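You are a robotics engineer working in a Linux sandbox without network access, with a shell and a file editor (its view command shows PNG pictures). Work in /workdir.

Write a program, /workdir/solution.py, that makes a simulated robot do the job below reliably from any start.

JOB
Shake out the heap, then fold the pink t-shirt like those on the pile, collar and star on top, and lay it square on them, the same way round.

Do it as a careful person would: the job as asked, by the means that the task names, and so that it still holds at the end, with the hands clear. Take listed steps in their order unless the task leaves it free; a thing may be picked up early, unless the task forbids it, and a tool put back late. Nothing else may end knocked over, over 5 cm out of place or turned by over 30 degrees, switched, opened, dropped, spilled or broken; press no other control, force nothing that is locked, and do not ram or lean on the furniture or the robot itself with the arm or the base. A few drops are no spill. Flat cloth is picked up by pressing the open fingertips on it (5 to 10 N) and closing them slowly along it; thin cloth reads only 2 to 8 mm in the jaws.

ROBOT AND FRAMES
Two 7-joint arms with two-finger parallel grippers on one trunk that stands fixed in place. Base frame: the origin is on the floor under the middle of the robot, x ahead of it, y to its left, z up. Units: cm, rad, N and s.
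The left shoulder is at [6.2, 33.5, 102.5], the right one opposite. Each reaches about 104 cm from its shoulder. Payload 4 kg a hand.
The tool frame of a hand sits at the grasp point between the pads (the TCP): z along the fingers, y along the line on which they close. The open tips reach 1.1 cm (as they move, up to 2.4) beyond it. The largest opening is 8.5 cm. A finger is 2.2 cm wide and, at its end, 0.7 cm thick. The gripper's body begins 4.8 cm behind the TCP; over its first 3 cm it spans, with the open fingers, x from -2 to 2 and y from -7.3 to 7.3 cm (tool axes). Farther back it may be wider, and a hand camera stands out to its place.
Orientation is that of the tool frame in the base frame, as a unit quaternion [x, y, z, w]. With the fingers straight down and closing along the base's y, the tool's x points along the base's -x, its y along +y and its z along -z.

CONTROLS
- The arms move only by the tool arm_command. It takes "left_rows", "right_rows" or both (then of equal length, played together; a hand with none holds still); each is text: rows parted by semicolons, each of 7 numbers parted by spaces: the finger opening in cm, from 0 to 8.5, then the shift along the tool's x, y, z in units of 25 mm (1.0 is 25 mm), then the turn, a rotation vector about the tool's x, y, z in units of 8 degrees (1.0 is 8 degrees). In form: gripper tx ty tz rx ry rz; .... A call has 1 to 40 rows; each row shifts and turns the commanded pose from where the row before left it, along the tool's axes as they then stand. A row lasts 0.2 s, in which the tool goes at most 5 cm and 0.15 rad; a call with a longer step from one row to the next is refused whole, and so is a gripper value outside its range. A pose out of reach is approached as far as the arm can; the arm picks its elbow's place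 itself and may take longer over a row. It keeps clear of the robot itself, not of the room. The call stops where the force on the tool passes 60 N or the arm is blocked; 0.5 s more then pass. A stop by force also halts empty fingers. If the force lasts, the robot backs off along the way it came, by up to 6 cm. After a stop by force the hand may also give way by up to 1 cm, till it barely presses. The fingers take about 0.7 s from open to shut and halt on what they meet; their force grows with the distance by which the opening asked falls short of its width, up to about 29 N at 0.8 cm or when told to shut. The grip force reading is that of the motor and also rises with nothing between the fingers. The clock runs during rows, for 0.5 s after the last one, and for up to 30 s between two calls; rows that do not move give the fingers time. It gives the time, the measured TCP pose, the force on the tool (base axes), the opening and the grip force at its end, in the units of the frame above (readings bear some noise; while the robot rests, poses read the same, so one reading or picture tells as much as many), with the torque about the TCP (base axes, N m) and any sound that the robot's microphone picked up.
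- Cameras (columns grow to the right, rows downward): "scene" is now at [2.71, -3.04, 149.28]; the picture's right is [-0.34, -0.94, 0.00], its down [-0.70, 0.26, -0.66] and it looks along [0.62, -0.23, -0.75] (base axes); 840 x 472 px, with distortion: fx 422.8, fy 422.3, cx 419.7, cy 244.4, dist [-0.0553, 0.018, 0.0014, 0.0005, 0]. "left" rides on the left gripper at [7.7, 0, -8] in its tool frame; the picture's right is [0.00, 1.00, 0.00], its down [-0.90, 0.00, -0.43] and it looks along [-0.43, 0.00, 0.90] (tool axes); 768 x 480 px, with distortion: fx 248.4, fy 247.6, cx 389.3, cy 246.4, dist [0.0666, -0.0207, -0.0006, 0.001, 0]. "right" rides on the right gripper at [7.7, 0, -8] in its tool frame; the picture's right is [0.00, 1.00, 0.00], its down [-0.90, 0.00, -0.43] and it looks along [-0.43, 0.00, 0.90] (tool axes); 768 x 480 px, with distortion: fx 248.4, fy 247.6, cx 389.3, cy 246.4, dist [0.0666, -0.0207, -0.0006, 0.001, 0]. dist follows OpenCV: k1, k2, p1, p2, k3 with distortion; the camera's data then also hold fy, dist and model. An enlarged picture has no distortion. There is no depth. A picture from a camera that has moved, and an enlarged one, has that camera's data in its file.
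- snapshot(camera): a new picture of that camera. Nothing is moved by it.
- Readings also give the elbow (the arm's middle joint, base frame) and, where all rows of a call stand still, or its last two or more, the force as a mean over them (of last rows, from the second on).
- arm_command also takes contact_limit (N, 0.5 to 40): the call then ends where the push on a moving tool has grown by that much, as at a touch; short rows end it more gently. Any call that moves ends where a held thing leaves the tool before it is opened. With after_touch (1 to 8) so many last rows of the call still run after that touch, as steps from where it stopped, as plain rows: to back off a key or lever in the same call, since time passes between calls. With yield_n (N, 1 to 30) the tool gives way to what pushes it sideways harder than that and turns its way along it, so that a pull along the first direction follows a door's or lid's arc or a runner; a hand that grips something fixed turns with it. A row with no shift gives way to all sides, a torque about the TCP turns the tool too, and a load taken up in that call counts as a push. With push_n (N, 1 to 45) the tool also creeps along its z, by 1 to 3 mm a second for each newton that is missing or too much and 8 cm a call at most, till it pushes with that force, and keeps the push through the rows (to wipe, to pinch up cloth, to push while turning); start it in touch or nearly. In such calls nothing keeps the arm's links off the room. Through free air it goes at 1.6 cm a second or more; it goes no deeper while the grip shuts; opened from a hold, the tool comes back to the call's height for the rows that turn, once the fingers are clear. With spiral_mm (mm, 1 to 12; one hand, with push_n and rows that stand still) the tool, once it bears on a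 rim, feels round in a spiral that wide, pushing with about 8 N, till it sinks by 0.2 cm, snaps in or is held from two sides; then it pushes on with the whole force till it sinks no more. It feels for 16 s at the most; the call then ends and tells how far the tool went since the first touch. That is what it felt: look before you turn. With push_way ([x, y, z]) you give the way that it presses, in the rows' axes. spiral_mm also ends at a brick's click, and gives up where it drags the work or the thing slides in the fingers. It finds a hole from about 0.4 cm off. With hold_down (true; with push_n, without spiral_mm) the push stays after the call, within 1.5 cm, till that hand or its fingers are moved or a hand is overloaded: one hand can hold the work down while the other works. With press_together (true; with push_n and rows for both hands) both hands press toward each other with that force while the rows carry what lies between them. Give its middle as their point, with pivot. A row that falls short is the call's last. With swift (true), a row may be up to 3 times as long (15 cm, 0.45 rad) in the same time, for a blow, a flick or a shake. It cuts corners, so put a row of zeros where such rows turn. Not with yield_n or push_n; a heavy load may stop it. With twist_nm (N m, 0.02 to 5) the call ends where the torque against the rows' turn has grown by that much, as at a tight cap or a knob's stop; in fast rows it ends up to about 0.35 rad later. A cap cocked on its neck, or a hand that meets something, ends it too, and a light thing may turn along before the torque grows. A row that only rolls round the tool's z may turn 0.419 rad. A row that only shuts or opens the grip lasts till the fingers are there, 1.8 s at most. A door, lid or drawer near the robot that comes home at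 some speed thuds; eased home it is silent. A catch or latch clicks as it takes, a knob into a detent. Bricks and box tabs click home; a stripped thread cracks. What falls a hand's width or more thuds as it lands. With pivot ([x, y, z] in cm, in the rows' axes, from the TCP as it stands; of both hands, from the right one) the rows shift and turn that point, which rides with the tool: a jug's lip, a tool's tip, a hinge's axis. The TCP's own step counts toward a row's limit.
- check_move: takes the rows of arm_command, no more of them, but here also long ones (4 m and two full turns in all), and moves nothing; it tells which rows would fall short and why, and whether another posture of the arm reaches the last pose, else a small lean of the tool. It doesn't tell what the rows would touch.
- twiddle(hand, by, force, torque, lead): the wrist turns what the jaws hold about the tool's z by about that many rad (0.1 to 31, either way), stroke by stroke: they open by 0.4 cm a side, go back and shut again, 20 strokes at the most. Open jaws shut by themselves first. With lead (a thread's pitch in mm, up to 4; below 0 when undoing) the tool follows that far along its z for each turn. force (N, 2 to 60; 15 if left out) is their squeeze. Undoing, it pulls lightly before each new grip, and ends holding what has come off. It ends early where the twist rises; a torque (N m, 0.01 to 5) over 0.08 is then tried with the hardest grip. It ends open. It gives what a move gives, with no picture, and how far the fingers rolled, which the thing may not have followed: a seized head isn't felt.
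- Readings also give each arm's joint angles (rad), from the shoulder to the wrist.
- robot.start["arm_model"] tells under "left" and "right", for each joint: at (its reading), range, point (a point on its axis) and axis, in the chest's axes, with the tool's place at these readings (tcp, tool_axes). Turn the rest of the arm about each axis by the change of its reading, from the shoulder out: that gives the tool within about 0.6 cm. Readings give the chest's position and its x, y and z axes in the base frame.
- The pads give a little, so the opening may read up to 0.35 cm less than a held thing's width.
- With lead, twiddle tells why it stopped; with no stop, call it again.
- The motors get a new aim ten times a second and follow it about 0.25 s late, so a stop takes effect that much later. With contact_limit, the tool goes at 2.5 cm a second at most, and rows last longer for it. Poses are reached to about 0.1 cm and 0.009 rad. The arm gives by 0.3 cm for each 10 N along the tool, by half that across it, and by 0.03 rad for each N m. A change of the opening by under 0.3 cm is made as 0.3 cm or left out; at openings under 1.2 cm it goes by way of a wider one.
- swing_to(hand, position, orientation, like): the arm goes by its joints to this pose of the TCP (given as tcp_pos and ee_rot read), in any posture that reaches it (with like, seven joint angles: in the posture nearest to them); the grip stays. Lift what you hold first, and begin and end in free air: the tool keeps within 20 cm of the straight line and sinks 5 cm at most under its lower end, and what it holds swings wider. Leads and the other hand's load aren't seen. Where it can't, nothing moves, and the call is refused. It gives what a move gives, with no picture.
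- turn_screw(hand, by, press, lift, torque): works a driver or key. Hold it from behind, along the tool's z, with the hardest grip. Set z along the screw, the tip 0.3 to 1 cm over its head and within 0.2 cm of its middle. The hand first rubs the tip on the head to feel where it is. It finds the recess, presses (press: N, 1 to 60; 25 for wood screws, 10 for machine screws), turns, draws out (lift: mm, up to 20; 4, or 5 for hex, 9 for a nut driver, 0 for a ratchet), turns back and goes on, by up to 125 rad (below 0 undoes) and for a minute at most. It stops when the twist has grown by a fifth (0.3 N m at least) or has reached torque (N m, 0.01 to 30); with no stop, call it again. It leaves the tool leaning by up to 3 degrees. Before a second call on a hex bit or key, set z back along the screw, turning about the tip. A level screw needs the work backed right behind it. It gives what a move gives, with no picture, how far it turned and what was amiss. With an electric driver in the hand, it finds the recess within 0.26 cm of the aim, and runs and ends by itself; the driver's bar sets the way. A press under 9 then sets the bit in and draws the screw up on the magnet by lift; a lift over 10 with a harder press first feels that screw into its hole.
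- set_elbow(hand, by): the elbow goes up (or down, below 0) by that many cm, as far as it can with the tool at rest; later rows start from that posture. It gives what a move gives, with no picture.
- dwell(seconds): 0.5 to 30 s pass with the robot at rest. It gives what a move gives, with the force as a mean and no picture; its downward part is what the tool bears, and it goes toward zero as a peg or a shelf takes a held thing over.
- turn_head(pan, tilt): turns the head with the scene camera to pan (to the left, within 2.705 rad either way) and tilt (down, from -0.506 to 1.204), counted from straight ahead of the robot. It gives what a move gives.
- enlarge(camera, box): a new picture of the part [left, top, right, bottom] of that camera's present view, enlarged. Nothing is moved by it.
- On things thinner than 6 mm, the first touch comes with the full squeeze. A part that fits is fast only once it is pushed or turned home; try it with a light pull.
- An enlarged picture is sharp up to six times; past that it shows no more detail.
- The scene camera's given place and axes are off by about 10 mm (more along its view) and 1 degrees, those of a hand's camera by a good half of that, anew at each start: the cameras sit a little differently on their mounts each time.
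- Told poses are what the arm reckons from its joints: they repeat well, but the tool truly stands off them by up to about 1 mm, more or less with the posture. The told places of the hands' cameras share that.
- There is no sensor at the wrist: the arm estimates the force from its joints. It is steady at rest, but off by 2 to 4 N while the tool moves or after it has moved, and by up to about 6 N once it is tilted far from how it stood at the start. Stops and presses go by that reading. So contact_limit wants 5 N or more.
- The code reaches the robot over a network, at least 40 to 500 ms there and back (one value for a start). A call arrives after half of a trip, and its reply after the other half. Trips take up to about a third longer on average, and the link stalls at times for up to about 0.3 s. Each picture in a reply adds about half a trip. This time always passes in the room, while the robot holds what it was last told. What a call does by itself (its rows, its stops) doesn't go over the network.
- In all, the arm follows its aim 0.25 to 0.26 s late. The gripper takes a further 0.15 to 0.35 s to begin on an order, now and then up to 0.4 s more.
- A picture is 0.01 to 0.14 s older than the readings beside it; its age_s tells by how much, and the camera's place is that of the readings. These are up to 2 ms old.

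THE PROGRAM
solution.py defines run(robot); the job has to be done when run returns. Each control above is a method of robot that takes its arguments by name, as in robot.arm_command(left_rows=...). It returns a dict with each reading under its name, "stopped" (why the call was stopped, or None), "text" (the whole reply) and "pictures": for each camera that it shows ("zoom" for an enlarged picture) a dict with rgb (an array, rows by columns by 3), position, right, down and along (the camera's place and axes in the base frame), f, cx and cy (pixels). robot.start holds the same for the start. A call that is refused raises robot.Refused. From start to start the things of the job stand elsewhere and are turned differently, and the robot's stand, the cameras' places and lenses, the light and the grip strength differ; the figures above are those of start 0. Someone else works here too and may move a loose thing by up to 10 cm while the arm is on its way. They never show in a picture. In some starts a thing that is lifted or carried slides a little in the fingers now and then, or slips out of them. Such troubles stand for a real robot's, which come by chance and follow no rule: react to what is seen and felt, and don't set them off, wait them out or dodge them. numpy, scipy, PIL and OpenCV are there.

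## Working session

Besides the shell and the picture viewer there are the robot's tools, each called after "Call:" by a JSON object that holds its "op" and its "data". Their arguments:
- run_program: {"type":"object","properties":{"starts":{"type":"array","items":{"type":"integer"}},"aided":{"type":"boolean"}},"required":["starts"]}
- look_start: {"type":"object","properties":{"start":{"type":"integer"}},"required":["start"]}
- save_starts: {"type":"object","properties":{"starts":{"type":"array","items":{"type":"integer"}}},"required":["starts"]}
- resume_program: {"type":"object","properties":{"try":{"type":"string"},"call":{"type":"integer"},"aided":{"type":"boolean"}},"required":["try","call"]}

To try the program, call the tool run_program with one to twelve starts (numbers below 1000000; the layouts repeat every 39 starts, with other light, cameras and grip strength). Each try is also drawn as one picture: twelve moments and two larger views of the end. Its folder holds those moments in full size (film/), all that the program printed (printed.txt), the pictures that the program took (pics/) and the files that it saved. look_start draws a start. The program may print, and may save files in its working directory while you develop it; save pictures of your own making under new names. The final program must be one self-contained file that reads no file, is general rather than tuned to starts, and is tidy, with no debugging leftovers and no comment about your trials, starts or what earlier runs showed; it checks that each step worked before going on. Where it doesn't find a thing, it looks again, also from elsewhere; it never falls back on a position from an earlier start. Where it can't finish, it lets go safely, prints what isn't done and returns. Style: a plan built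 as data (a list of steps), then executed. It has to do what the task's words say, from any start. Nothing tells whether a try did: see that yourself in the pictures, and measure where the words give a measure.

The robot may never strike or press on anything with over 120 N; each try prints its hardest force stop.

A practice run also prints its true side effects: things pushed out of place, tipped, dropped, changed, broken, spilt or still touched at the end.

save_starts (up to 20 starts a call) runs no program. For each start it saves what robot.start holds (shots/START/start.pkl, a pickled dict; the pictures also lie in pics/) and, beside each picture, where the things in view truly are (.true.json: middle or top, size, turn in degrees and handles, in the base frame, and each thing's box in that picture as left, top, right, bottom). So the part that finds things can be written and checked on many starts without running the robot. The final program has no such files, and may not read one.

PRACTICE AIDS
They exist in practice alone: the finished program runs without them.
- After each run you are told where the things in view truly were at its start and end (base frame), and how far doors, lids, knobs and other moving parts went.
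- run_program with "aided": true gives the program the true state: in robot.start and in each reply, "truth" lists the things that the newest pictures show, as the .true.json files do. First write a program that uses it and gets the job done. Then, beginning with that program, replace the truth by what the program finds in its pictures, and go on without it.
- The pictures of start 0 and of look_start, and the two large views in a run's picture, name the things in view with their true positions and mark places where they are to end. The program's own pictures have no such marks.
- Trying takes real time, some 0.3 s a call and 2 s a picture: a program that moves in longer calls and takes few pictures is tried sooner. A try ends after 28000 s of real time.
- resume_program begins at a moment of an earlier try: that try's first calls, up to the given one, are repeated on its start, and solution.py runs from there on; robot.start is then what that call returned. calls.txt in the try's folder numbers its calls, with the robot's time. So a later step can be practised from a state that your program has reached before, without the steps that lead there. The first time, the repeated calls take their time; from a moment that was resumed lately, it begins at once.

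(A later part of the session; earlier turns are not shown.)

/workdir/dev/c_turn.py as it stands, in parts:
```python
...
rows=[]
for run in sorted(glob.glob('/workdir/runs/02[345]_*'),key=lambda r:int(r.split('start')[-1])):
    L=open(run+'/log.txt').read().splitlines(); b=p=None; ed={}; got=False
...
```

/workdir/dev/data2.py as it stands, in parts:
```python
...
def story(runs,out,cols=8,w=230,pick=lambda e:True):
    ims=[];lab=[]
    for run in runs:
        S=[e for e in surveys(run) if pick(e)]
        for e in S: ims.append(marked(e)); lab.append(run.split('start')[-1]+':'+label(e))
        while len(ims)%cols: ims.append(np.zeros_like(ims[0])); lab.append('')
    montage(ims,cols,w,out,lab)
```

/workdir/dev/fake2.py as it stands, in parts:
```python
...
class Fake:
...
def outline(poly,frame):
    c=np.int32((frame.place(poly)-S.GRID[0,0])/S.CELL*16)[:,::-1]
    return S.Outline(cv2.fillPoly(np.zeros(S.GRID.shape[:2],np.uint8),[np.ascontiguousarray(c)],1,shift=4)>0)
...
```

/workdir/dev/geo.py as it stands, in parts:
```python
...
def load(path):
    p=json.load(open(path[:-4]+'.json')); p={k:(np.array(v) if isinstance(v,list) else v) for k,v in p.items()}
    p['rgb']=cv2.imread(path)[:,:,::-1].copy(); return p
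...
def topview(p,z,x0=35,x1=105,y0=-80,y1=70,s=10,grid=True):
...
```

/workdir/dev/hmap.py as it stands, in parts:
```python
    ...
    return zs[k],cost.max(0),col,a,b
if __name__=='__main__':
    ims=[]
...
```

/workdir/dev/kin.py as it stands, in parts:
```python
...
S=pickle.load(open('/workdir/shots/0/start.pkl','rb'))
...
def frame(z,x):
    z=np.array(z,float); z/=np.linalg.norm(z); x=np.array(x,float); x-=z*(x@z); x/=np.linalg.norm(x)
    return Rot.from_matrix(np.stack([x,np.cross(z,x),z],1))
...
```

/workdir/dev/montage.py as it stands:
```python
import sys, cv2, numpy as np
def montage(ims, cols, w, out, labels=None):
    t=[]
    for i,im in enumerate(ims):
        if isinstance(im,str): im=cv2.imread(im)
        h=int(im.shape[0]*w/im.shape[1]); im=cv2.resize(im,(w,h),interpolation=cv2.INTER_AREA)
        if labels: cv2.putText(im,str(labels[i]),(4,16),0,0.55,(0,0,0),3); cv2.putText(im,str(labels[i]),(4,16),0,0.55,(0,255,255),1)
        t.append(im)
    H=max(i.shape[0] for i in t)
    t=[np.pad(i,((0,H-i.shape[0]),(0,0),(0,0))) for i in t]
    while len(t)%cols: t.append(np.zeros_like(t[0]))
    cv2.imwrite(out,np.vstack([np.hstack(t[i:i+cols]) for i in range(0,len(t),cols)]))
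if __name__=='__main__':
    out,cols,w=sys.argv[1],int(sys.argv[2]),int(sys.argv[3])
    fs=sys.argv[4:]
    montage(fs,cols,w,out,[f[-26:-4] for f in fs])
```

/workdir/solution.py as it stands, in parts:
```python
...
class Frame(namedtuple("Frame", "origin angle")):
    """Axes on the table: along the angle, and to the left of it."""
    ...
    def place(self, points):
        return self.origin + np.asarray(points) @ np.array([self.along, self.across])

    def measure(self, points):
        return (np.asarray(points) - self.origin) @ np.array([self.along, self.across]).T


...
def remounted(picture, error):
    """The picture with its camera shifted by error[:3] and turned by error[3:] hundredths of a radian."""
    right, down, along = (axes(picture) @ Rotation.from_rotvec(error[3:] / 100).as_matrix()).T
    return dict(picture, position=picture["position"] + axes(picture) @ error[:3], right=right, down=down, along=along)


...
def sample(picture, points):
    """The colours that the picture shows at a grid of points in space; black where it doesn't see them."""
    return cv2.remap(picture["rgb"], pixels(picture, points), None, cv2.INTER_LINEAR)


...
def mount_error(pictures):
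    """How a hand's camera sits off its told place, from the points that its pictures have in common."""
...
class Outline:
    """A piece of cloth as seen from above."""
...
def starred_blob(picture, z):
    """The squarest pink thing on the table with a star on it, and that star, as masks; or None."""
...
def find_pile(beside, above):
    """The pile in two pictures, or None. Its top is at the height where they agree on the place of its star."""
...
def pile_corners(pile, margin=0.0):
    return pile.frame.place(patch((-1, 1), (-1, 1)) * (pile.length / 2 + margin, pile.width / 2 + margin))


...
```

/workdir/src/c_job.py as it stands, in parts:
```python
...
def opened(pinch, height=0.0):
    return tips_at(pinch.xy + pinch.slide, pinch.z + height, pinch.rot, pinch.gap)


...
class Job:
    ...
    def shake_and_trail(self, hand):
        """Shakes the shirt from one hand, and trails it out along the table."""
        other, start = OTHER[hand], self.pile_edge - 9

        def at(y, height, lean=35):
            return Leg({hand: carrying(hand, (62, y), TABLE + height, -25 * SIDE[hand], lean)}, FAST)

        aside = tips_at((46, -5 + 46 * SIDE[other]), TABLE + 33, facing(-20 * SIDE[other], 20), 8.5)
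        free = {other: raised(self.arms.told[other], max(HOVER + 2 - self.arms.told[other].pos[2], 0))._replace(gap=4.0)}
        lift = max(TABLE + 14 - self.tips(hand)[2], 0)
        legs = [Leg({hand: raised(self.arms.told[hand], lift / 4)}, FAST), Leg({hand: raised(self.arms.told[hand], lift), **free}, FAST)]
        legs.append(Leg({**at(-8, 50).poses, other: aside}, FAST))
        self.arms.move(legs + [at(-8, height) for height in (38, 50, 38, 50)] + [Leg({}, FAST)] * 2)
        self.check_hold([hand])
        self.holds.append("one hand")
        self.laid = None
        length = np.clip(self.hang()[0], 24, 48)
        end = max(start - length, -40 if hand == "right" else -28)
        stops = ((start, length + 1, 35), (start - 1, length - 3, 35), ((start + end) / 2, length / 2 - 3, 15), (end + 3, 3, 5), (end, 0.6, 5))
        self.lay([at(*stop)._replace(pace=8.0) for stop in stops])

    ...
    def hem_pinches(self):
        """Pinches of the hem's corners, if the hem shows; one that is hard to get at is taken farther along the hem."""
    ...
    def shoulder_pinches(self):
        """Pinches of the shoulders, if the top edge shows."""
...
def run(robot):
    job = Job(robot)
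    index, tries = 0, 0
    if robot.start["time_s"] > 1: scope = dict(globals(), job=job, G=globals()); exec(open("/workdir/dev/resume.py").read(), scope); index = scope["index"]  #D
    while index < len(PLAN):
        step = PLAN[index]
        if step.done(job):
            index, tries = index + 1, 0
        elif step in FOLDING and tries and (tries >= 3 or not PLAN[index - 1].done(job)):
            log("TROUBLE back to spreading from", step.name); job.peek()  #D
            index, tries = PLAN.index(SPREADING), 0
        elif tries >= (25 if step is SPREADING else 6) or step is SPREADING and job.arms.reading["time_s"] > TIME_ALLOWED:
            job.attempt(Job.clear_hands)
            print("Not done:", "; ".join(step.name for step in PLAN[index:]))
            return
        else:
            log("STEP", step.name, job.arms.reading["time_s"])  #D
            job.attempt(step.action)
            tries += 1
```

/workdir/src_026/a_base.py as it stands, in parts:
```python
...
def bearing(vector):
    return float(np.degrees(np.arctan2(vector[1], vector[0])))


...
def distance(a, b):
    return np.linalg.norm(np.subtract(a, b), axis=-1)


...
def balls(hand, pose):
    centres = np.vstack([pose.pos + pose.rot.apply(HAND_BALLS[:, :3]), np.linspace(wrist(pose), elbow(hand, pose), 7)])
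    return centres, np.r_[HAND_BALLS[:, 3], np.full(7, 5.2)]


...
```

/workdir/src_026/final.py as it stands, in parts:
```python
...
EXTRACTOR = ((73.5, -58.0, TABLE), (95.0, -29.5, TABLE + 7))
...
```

View /workdir/view/fin.png

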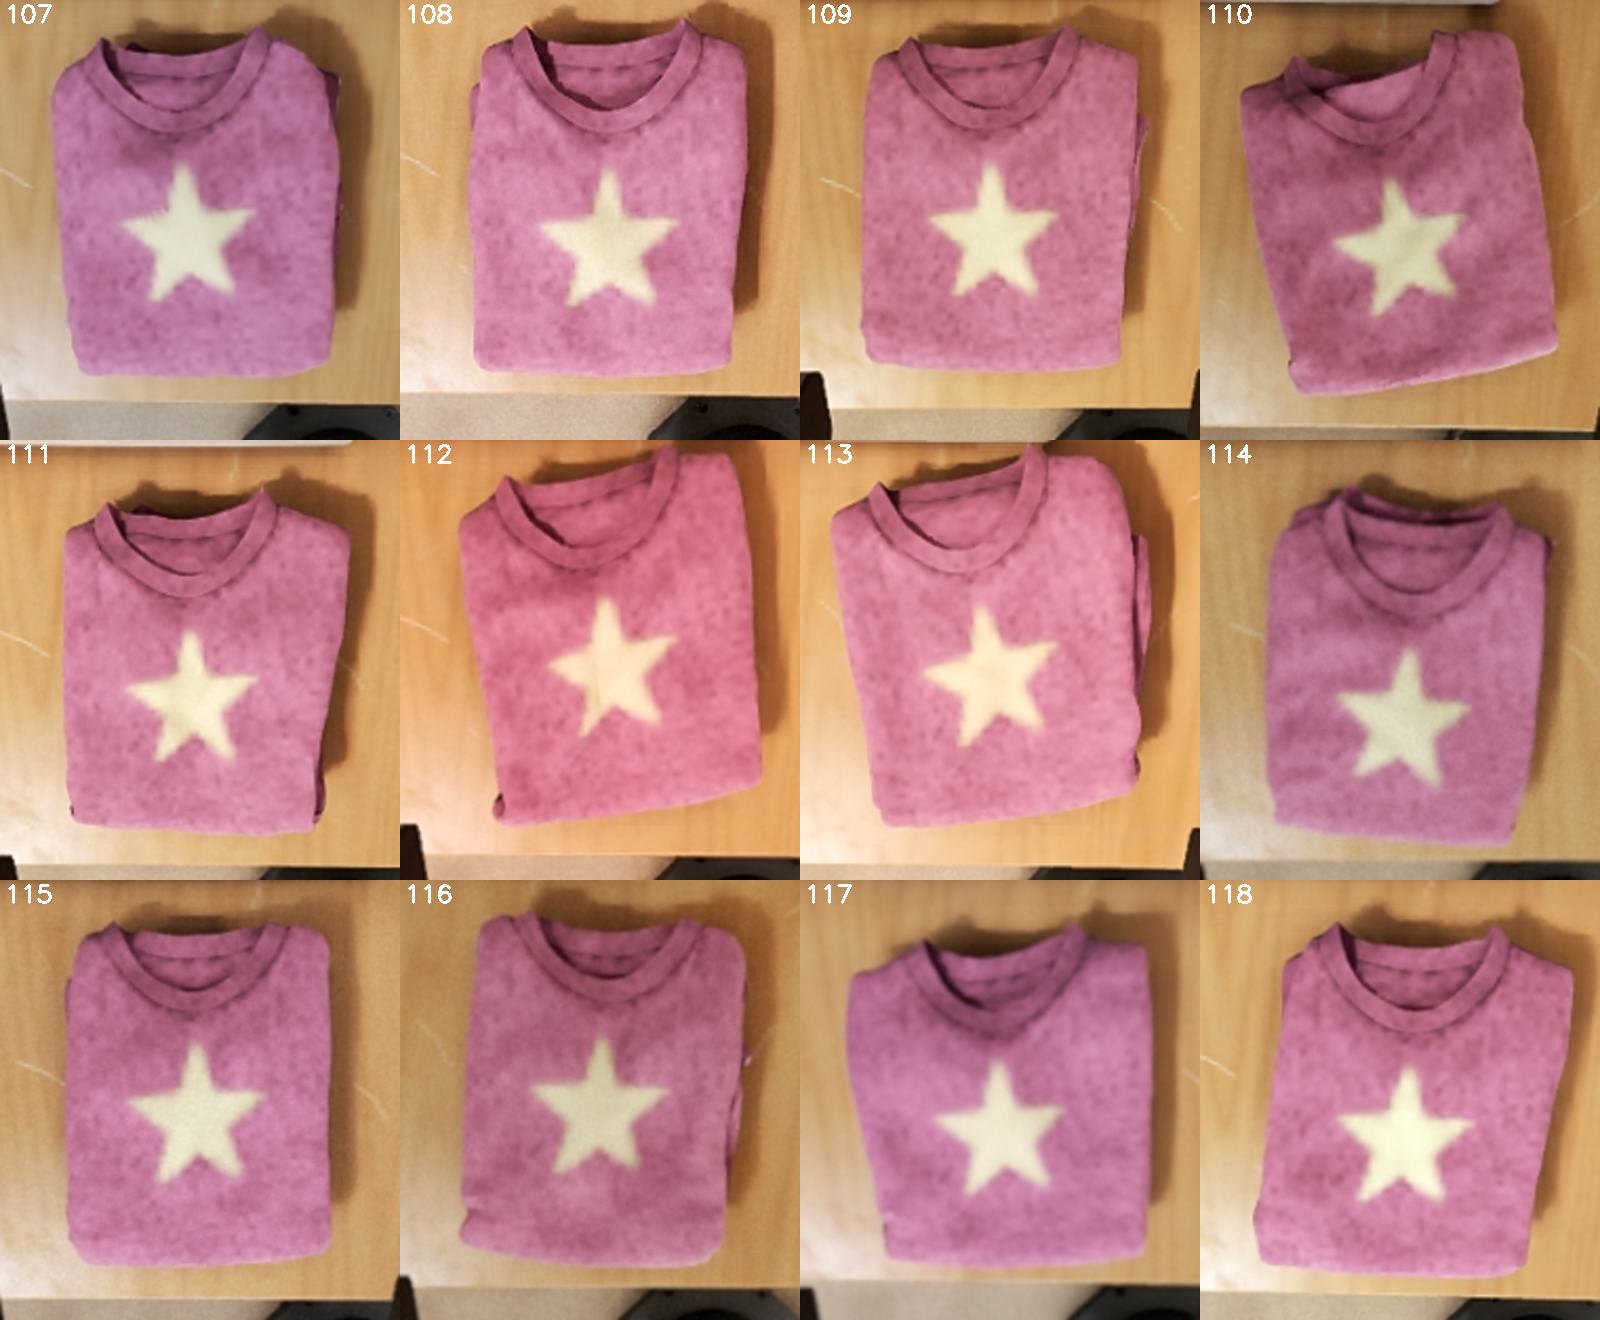

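```bash
cd /workdir; cat > dev/offl.py <<'E'
"""Measures of a final-build run from its saved pictures, against the true pile."""
import sys,glob,re,json,cv2,numpy as np
sys.path[:0]=['/workdir/dev','/workdir']
import solution as S, data2
from scipy import ndimage
from truthp import T
def left(run):
    F=sorted(glob.glob(f'{run}/pics/*_left.png')); P=[data2.load(f) for f in F]
    err=S.mount_error(P[1:6]); return F,[S.remounted(p,err) for p in P]
def hmap(P,F):
    c=0.125; a,b=np.meshgrid(np.arange(15,-15,-c),np.arange(13,-13,-c),indexing='ij'); xy=F.place(np.dstack([a,b]))
    zs=np.arange(80,88,0.1); cost=[]
    for z in zs:
        ims=[S.sample(q,np.dstack([xy,np.full(a.shape,z)])).astype(np.float32) for q in P]
        g=[np.log(im.mean(2)+5) for im in ims]; g=[cv2.GaussianBlur(x,(0,0),1)-cv2.GaussianBlur(x,(0,0),5) for x in g]
        B=lambda x: cv2.GaussianBlur(x,(0,0),5)
        cost.append(B(g[0]*g[1])/np.sqrt(B(g[0]**2)*B(g[1]**2)+1e-12))
    cost=ndimage.gaussian_filter(np.array(cost),(1,2,2)); inner=(abs(a)<9)&(abs(b)<7.5)&(cost.max(0)>0.4)
    return np.percentile(zs[cost.argmax(0)][inner]-81.2,[5,50,99])
if __name__=='__main__':
    ims=[]
    for run in sorted(glob.glob('/workdir/runs/'+sys.argv[1]+'*'),key=lambda r:int(r.split('start')[-1])):
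        n=int(run.split('start')[-1]); F,P=left(run); x,y,yaw,nx,ny=T[n]; TF=S.Frame(np.array([x,y]),yaw+90)
        first=S.find_pile(P[3],P[4]); after=S.find_pile(P[-2],P[-1])
        o=S.Outline(S.starred_blob(P[-1],82.4)[0]); al,ac=TF.measure(o.rim).T
        edges=abs(first.frame.measure(S.pile_corners(after))-first.frame.measure(S.pile_corners(first))).max()
        a2,c2=after.frame.measure(after.rim).T; st=max(abs(c2).max()-after.width/2,-a2.min()-after.length/2,a2.max()-after.length/2-1)
        print(n,f'own: edges {edges:.1f} size {after.length-first.length:+.1f} {after.width-first.width:+.1f} sticks {st:.1f} turn {after.frame.angle-first.frame.angle:+.1f} | beyond true pile: near {-al.min()-11.45:+.1f} far {al.max()-11.45:+.1f} left {ac.max()-9.45:+.1f} right {-ac.min()-9.45:+.1f} | neck',TF.measure((nx,ny)).round(1),'own across',after.frame.measure((nx,ny))[1].round(1),'h',hmap(P[-2:],TF).round(1))
        c=1/14; a,b=np.meshgrid(np.arange(15,-15,-c),np.arange(13.5,-13.5,-c),indexing='ij')
        im=S.sample(P[-1],np.dstack([TF.place(np.dstack([a,b])),np.full(a.shape,82.4)]))[...,::-1].copy()
        for m,col in ((0,(0,255,0)),(2.5,(255,255,255))): cv2.rectangle(im,(int((13.5-9.45-m)/c),int((15-11.45-m)/c)),(int((13.5+9.45+m)/c),int((15+11.45+m)/c)),col,1)
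        cv2.putText(im,str(n),(4,22),0,.8,(255,255,255),2); ims.append(im)
    while len(ims)%4: ims.append(np.zeros_like(ims[0]))
    cv2.imwrite('/workdir/view/true.png',np.vstack([np.hstack(ims[i:i+4]) for i in range(0,len(ims),4)]))
E
cat > dev/truthp.py <<'E'
T={107:(66.6,31.7,-90,76.4,33.4),108:(65.0,32.5,-89,75.9,32.8),109:(67.0,34.5,-92,78.1,35.6),110:(67.7,29.3,-80,77.3,31.1),111:(67.3,32.7,-93,77.1,34.5),112:(67.0,32.7,-81,78.5,34.3),
113:(67.8,26.5,-84,79.5,29.3),114:(67.3,35.2,-97,75.9,34.6),115:(66.7,35.0,-89,77.8,35.4),116:(66.2,25.8,-95,76.9,26.1),117:(65.6,36.5,-87,75.5,37.5),118:(66.4,32.1,-94,76.3,31.9)}
E
cd dev; python offl.py 026
```

```text
107 own: edges 1.2 size +0.0 +0.3 sticks 0.1 turn +2.7 | beyond true pile: near +0.6 far -0.5 left +0.6 right -0.2 | neck [9.8 1.7] own across 0.8 h [1.2 2.3 3.3]
108 own: edges 0.7 size +0.0 -0.7 sticks 0.2 turn -1.0 | beyond true pile: near -0.4 far +0.2 left -0.0 right -0.2 | neck [10.9  0.1] own across 0.4 h [1.7 2.5 3.2]
109 own: edges 0.8 size +0.6 +0.6 sticks 0.5 turn -0.2 | beyond true pile: near +0.1 far +0.4 left +0.8 right -0.2 | neck [11.1  1.5] own across 0.9 h [1.6 2.1 2.8]
110 own: edges 0.8 size +0.2 +0.6 sticks 0.1 turn +1.9 | beyond true pile: near +0.2 far -0.3 left +0.3 right +0.1 | neck [9.8 0.1] own across -0.1 h [1.7 2.4 3. ]
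111 own: edges 0.8 size -0.2 -0.1 sticks 0.4 turn +0.6 | beyond true pile: near +0.7 far -0.1 left +0.6 right -0.6 | neck [9.7 2.3] own across 1.5 h [1.6 2.7 3.4]
112 own: edges 1.3 size +0.9 +0.1 sticks 0.7 turn -0.6 | beyond true pile: near -0.1 far +0.4 left +0.5 right +0.4 | neck [11.6 -0.2] own across 0.1 h [1.2 2.4 3.1]
113 own: edges 1.8 size +1.3 +1.2 sticks 0.7 turn +2.3 | beyond true pile: near +0.1 far +1.2 left +0.5 right +0.9 | neck [11.9  1.6] own across 1.0 h [1.5 2.  2.7]
114 own: edges 1.8 size +0.5 +0.0 sticks 0.1 turn +1.9 | beyond true pile: near +2.3 far -1.3 left +0.1 right +0.3 | neck [8.6 0.5] own across 0.3 h [1.4 3.3 4.1]
115 own: edges 0.7 size +0.5 -0.2 sticks 0.2 turn -0.1 | beyond true pile: near +0.0 far -0.1 left -0.0 right -0.3 | neck [11.1  0.2] own across 0.2 h [1.2 2.3 3. ]
116 own: edges 0.8 size +0.9 -0.1 sticks 0.2 turn +1.3 | beyond true pile: near +0.8 far -0.2 left +0.2 right -0.4 | neck [10.6  1.2] own across 0.7 h [1.5 2.3 3. ]
117 own: edges 1.8 size +0.4 +1.9 sticks 0.3 turn +1.4 | beyond true pile: near +0.5 far -0.2 left +1.6 right +0.3 | neck [9.9 0.5] own across -0.2 h [0.8 1.8 2.9]
118 own: edges 0.9 size +0.6 +0.3 sticks 0.5 turn -1.4 | beyond true pile: near +0.9 far -0.3 left +0.4 right +0.7 | neck [9.9 0.5] own across 1.1 h [1.3 2.4 3. ]
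```

View /workdir/view/true.png

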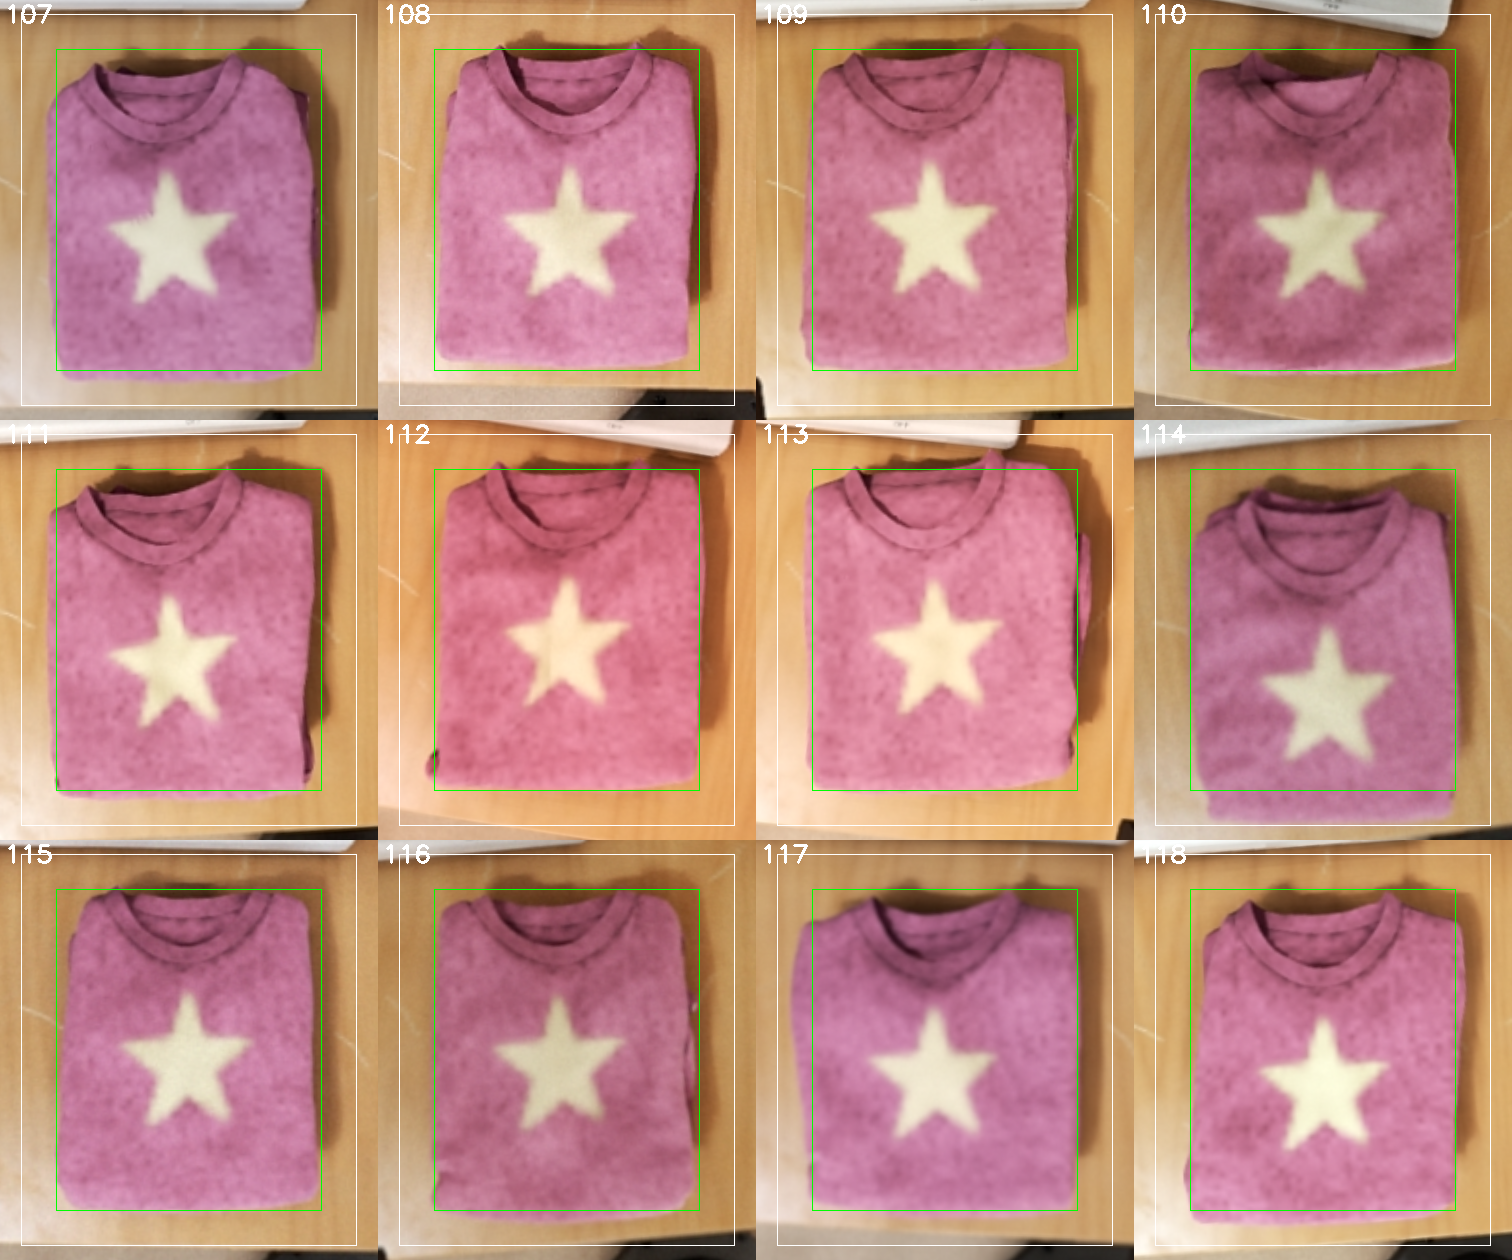

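```bash
cd /workdir/dev; cat > story2.py <<'E'
import sys,cv2,numpy as np,offl
from geo import topview
from montage import montage
ims=[];lab=[]
for run in sys.argv[1:]:
    F,P=offl.left('/workdir/runs/'+run)
    for f,p in list(zip(F,P))[6:]:
        if p['position'][2]>112 and (p['position'][2]<124 or abs(p['position'][1]+5)<1.5):
            ims.append(topview(p,77.5 if p['position'][2]>124 else 82.4,42,98,-42,52,s=4,grid=False)); lab.append(run[-3:]+':'+f[-12:-9])
montage(ims,6,320,'/workdir/view/story.png',lab)
E
python story2.py 026_start117
```

```text
(no output)
```

View /workdir/view/story.png

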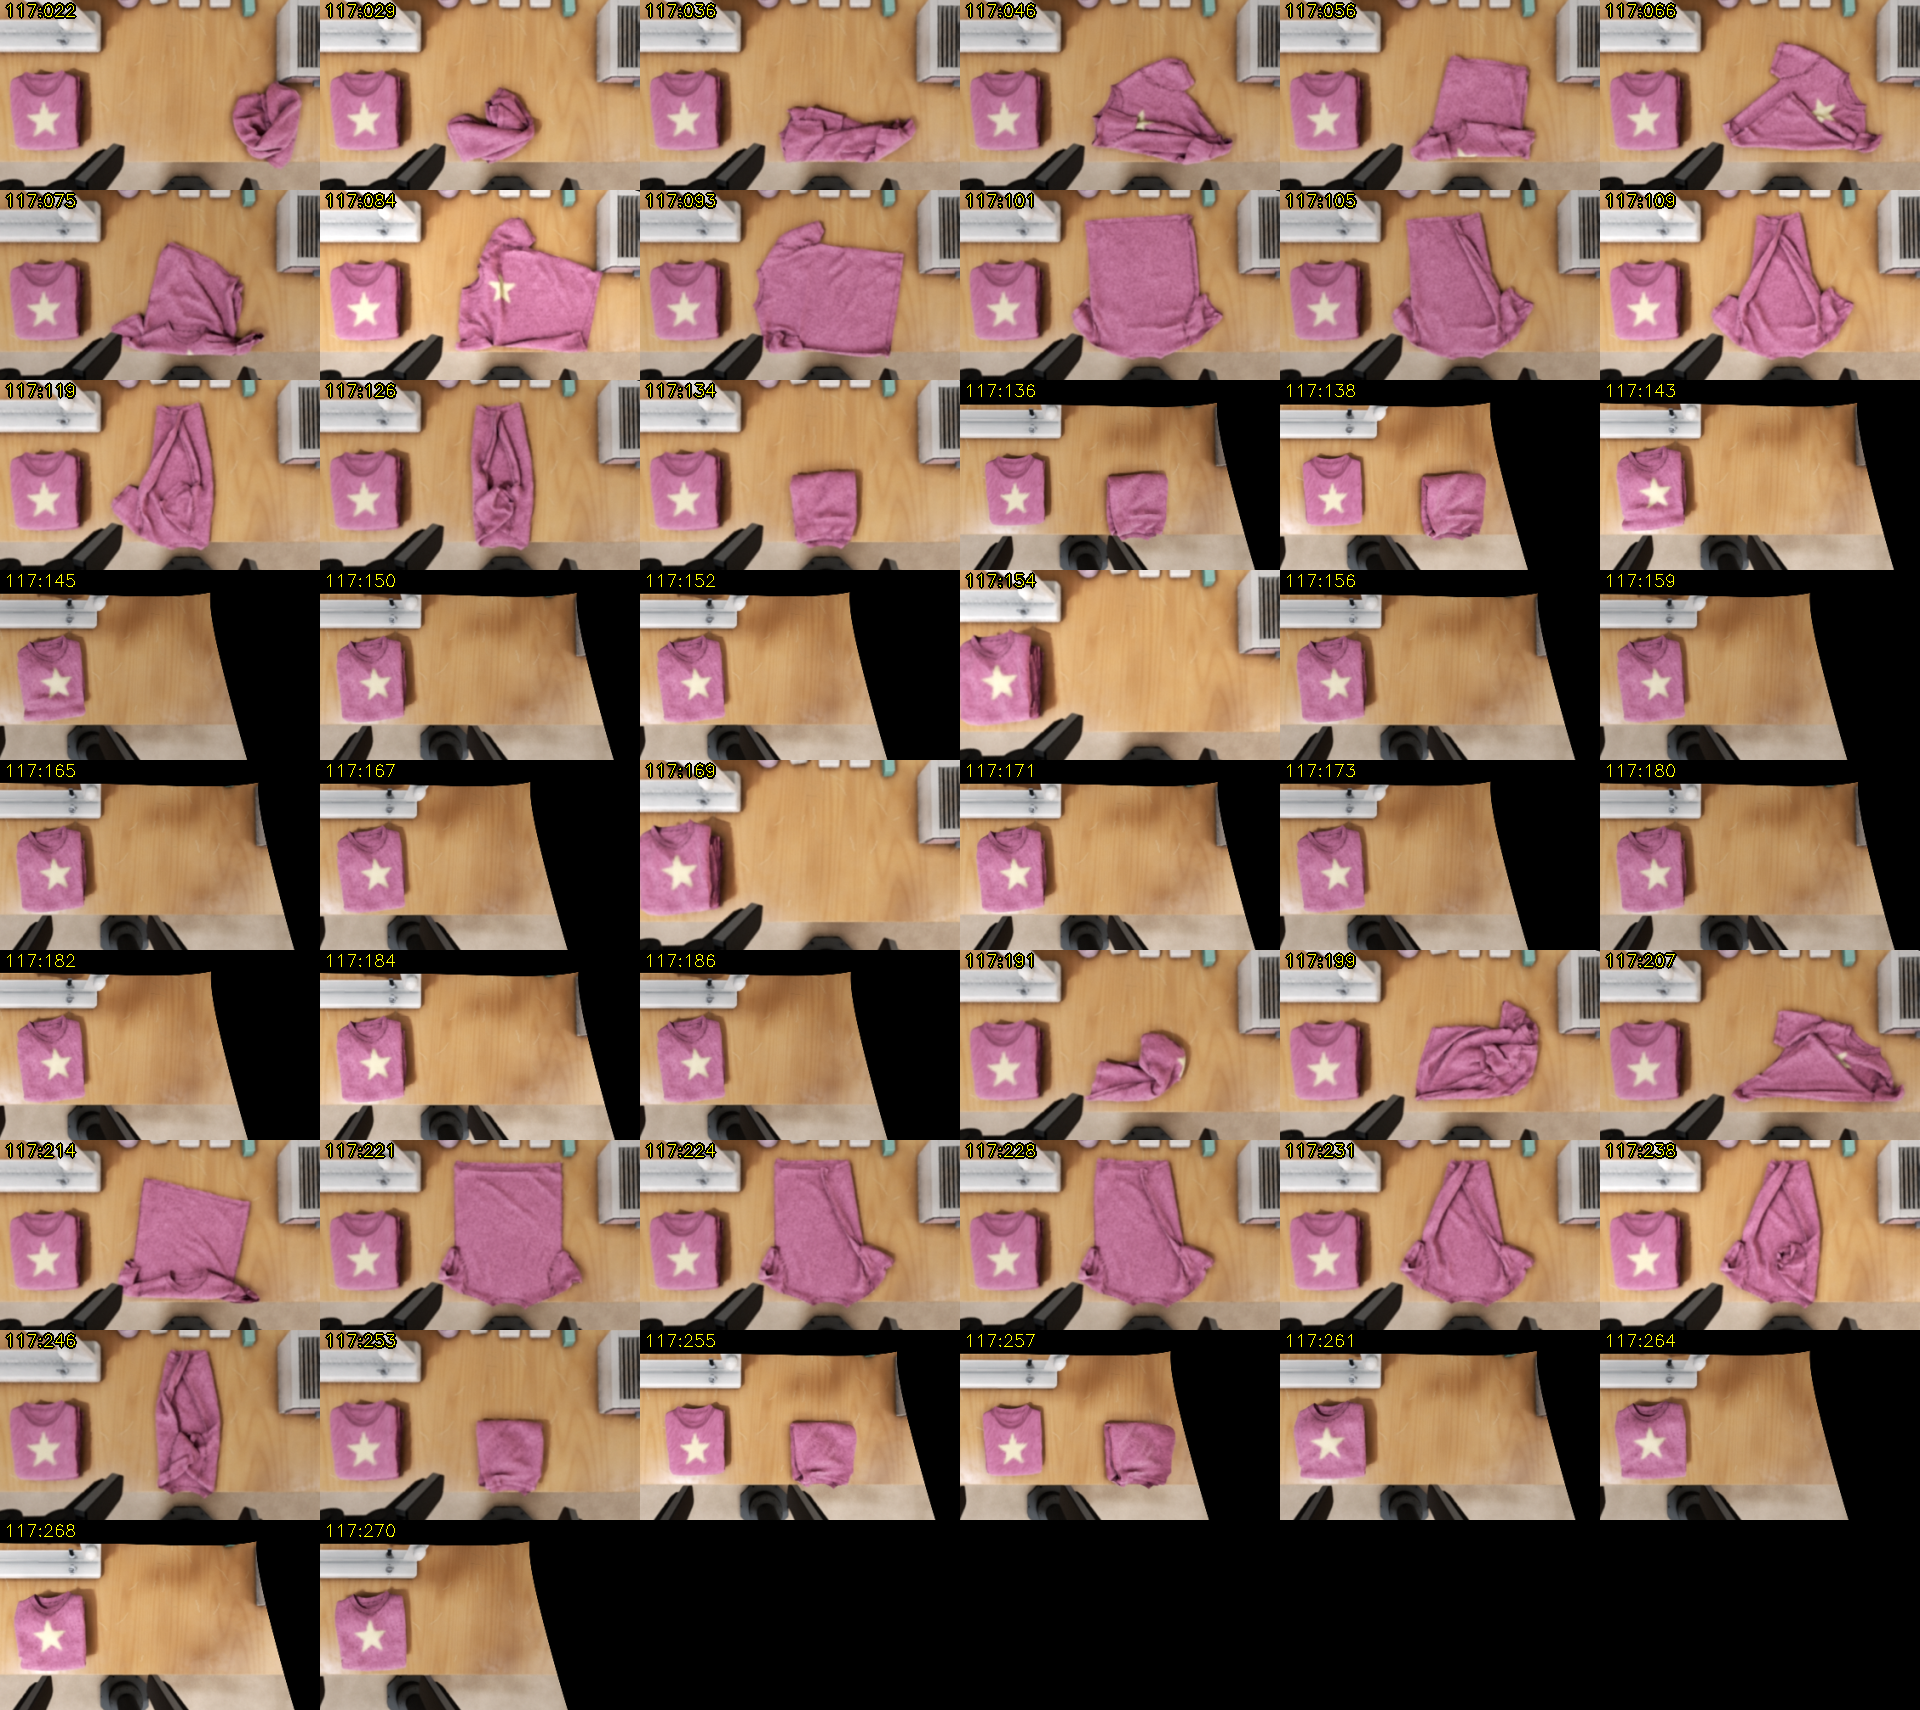

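```bash
cd /workdir/dev; cat > extr.py <<'E'
import sys,cv2,numpy as np,offl,solution as S
for run in sys.argv[1:]:
    F,P=offl.left('/workdir/runs/'+run); ref=None; out=[]
    a,b=np.meshgrid(np.arange(78,90,.05),np.arange(-44,-31,.05),indexing='ij')
    for f,p in list(zip(F,P))[6:]:
        if p['position'][2]>124 and abs(p['position'][1]+5)<1.5:
            g=cv2.cvtColor(S.sample(p,np.dstack([a,b,np.full(a.shape,84.)])),cv2.COLOR_RGB2GRAY).astype(np.float32); g=(g-g.mean())/g.std()
            if ref is None: ref=g
            r=cv2.matchTemplate(g,ref[25:-25,25:-25],cv2.TM_CCOEFF_NORMED); i,j=np.unravel_index(r.argmax(),r.shape)
            out.append(f"{f[-12:-9]}:{(j-25)*.05:+.2f}")
    print(run,*out)
E
python extr.py 026_start117 026_start107; cat > st3.py <<'E'
import sys,cv2,numpy as np,offl,solution as S
from truthp import T
from montage import montage
ims=[];lab=[]
for run in sys.argv[1:]:
    F,P=offl.left('/workdir/runs/'+run); n=int(run.split('start')[-1]); x,y,yaw,*_=T[n]; TF=S.Frame(np.array([x,y]),yaw+90)
    c=1/12; a,b=np.meshgrid(np.arange(17,-17,-c),np.arange(14,-14,-c),indexing='ij')
    for k,z in ((-5,80.2),(-3,82.4),(-1,82.4)):
        im=S.sample(P[k],np.dstack([TF.place(np.dstack([a,b])),np.full(a.shape,z)])).copy()
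        cv2.rectangle(im,(int((14-9.45)/c),int((17-11.45)/c)),(int((14+9.45)/c),int((17+11.45)/c)),(0,255,0),1); ims.append(im); lab.append(f'{n}:{F[k][-12:-9]}')
        q=S.find_pile(P[k-1],P[k]); print(n,k,TF.measure(q.frame.origin).round(1),round(q.frame.angle-TF.angle,1),round(q.length,1),round(q.width,1),round(q.top,1))
    for k in (-8,-7):
        ims.append(S.sample(P[k],np.dstack([S.Frame(np.array([60,-4]),0).place(np.dstack([a,b])*1.3),np.full(a.shape,78.5)]))); lab.append(F[k][-12:-9])
montage(ims,5,336,'/workdir/view/st3.png',lab)
E
python st3.py 026_start114 026_start113 026_start110
```

```text
026_start117 022:+0.00 029:-0.05 036:+0.00 046:-0.05 056:+0.10 066:-0.05 075:+0.00 084:+0.00 093:-0.45 101:-0.40 105:-0.45 109:-0.50 119:-0.45 126:-0.45 134:-0.45 154:-0.45 169:-0.40 191:-0.50 199:-0.45 207:-0.45 214:-0.40 221:-0.45 224:-0.45 228:-0.40 231:-0.45 238:-0.45 246:-0.45 253:-0.45
026_start107 022:+0.00 029:-0.05 036:-0.10 046:+0.00 056:-0.05 066:-0.05 075:-0.15 084:-0.15 092:-0.15 096:-0.15 100:-0.15 108:-0.15 116:-0.15 123:-0.15
114 -5 [-0.7 -0.2] -0.9 21.8 18.4 81.5
114 -3 [-1.8  0.1] 1.8 21.6 18.0 85.1
114 -1 [-2. -0.] 0.9 22.5 18.3 84.7
113 -5 [-0.5 -0.1] 0.3 21.6 18.3 80.6
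113 -3 [ 0.4 -0. ] 0.1 22.5 19.2 83.9
113 -1 [0.1 0.1] 2.0 23.0 19.8 83.4
110 -5 [-0.7 -0. ] -0.3 21.7 18.3 80.5
110 -3 [-0.5  0.1] 1.7 21.4 18.8 83.7
110 -1 [-0.6  0.1] 1.0 21.9 19.2 83.5
```

View /workdir/view/st3.png

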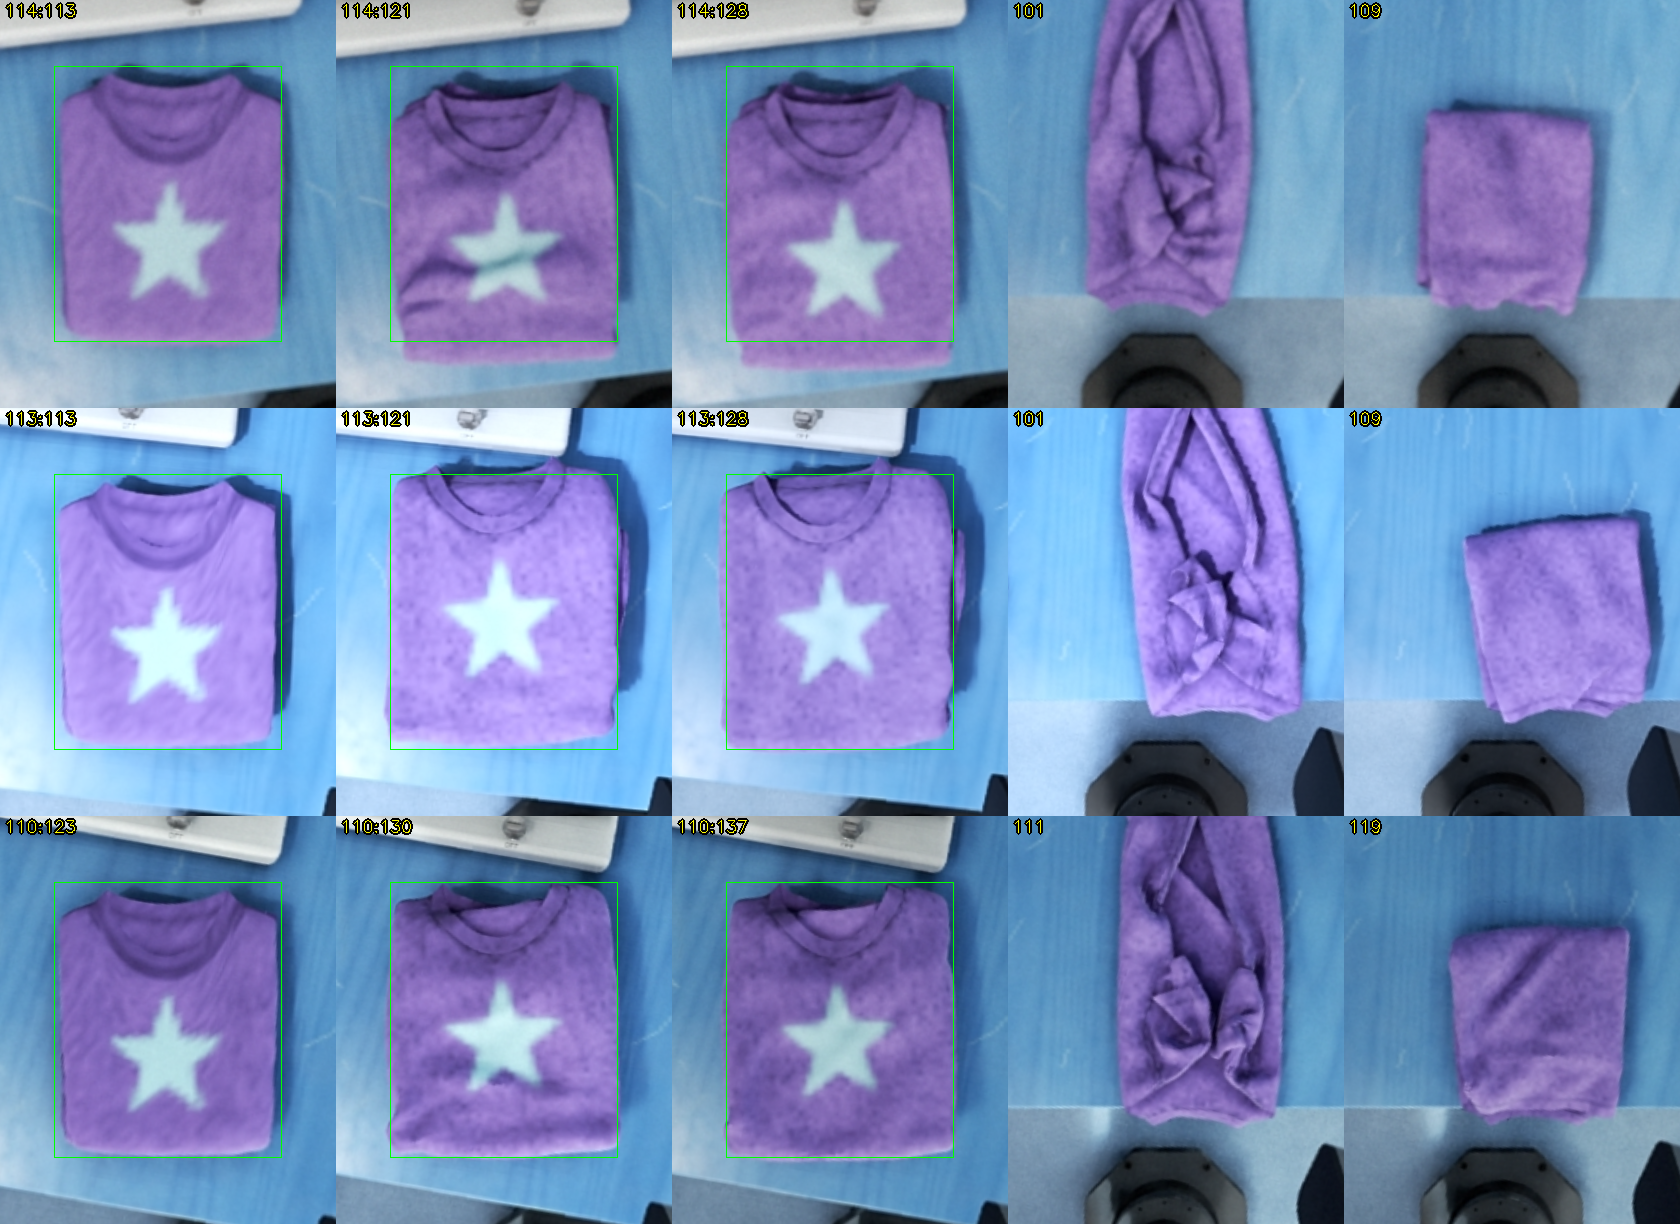

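```bash
cd /workdir/dev; cat > rep.py <<'E'
import sys,cv2,numpy as np,offl,solution as S
from fake2 import Fake
from geo import topview
from montage import montage
ims=[];lab=[]
for run,num,laid in (('026_start117','084',90),('026_start107','066',90)):
    F,P=offl.left('/workdir/runs/'+run); k=[f[-12:-9] for f in F].index(num)
    R=Fake(0); J=S.Job(R); J.pile=S.find_pile(P[3],P[4]); J.seen=P[k]; J.outline(.5); J.laid=laid; J.holds=['one hand','one hand','hem']
    im=topview(P[k],77.5,50,95,-48,-3,s=14,grid=True); c=lambda q:(int((-3-q[1])*14),int((95-q[0])*14))
    for name,p in (('hem',J.hem_pinches()),('top',J.shoulder_pinches())):
        if not p: print(run,name,None); continue
        for h,q in p.items():
            b=S.balls(h,S.opened(q)); g=[(S.distance(b[0],np.clip(b[0],*S.EXTRACTOR))-b[1])]
            print(run,name,h,q.xy.round(1),'fingers',q.rot.apply([0,0,1]).round(2),'head',round(S.bearing(q.rot.apply([1,0,0]))),'room',g[0].min().round(1),'ball',g[0].argmin(),b[0][g[0].argmin()].round(1))
            if h=='right' and name=='hem':
                for ce,r in list(zip(*b))[:11]: cv2.circle(im,c(ce),int(r*14),(0,0,255),1); cv2.putText(im,f'{ce[2]:.0f}',c(ce),0,.4,(0,0,0))
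    cv2.rectangle(im,c(S.EXTRACTOR[0]),c(S.EXTRACTOR[1]),(0,255,0),1)
    ims+=[im,topview(P[k],84,50,95,-48,-3,s=14,grid=True),topview(P[k+1],77.5,50,95,-48,-3,s=14,grid=True)]; lab+=[run,'z84','next']
montage(ims,3,630,'/workdir/view/rep.png',lab)
E
python rep.py; python - <<'E'
import glob,json
for f in sorted(glob.glob('/workdir/shots/*/**/*.true.json',recursive=True)):
    s=open(f).read()
    if '"dust extractor"' in s:
        T=json.loads(s); T=T if isinstance(T,list) else list(T.values())[0]
        print([q for q in T if q['name']=='dust extractor']); break
E
```

```text
026_start117 hem None
026_start117 top None
026_start107 hem None
026_start107 top NoneTraceback (most recent call last):
  File "<stdin>", line 6, in <module>
TypeError: 'float' object is not iterable
```

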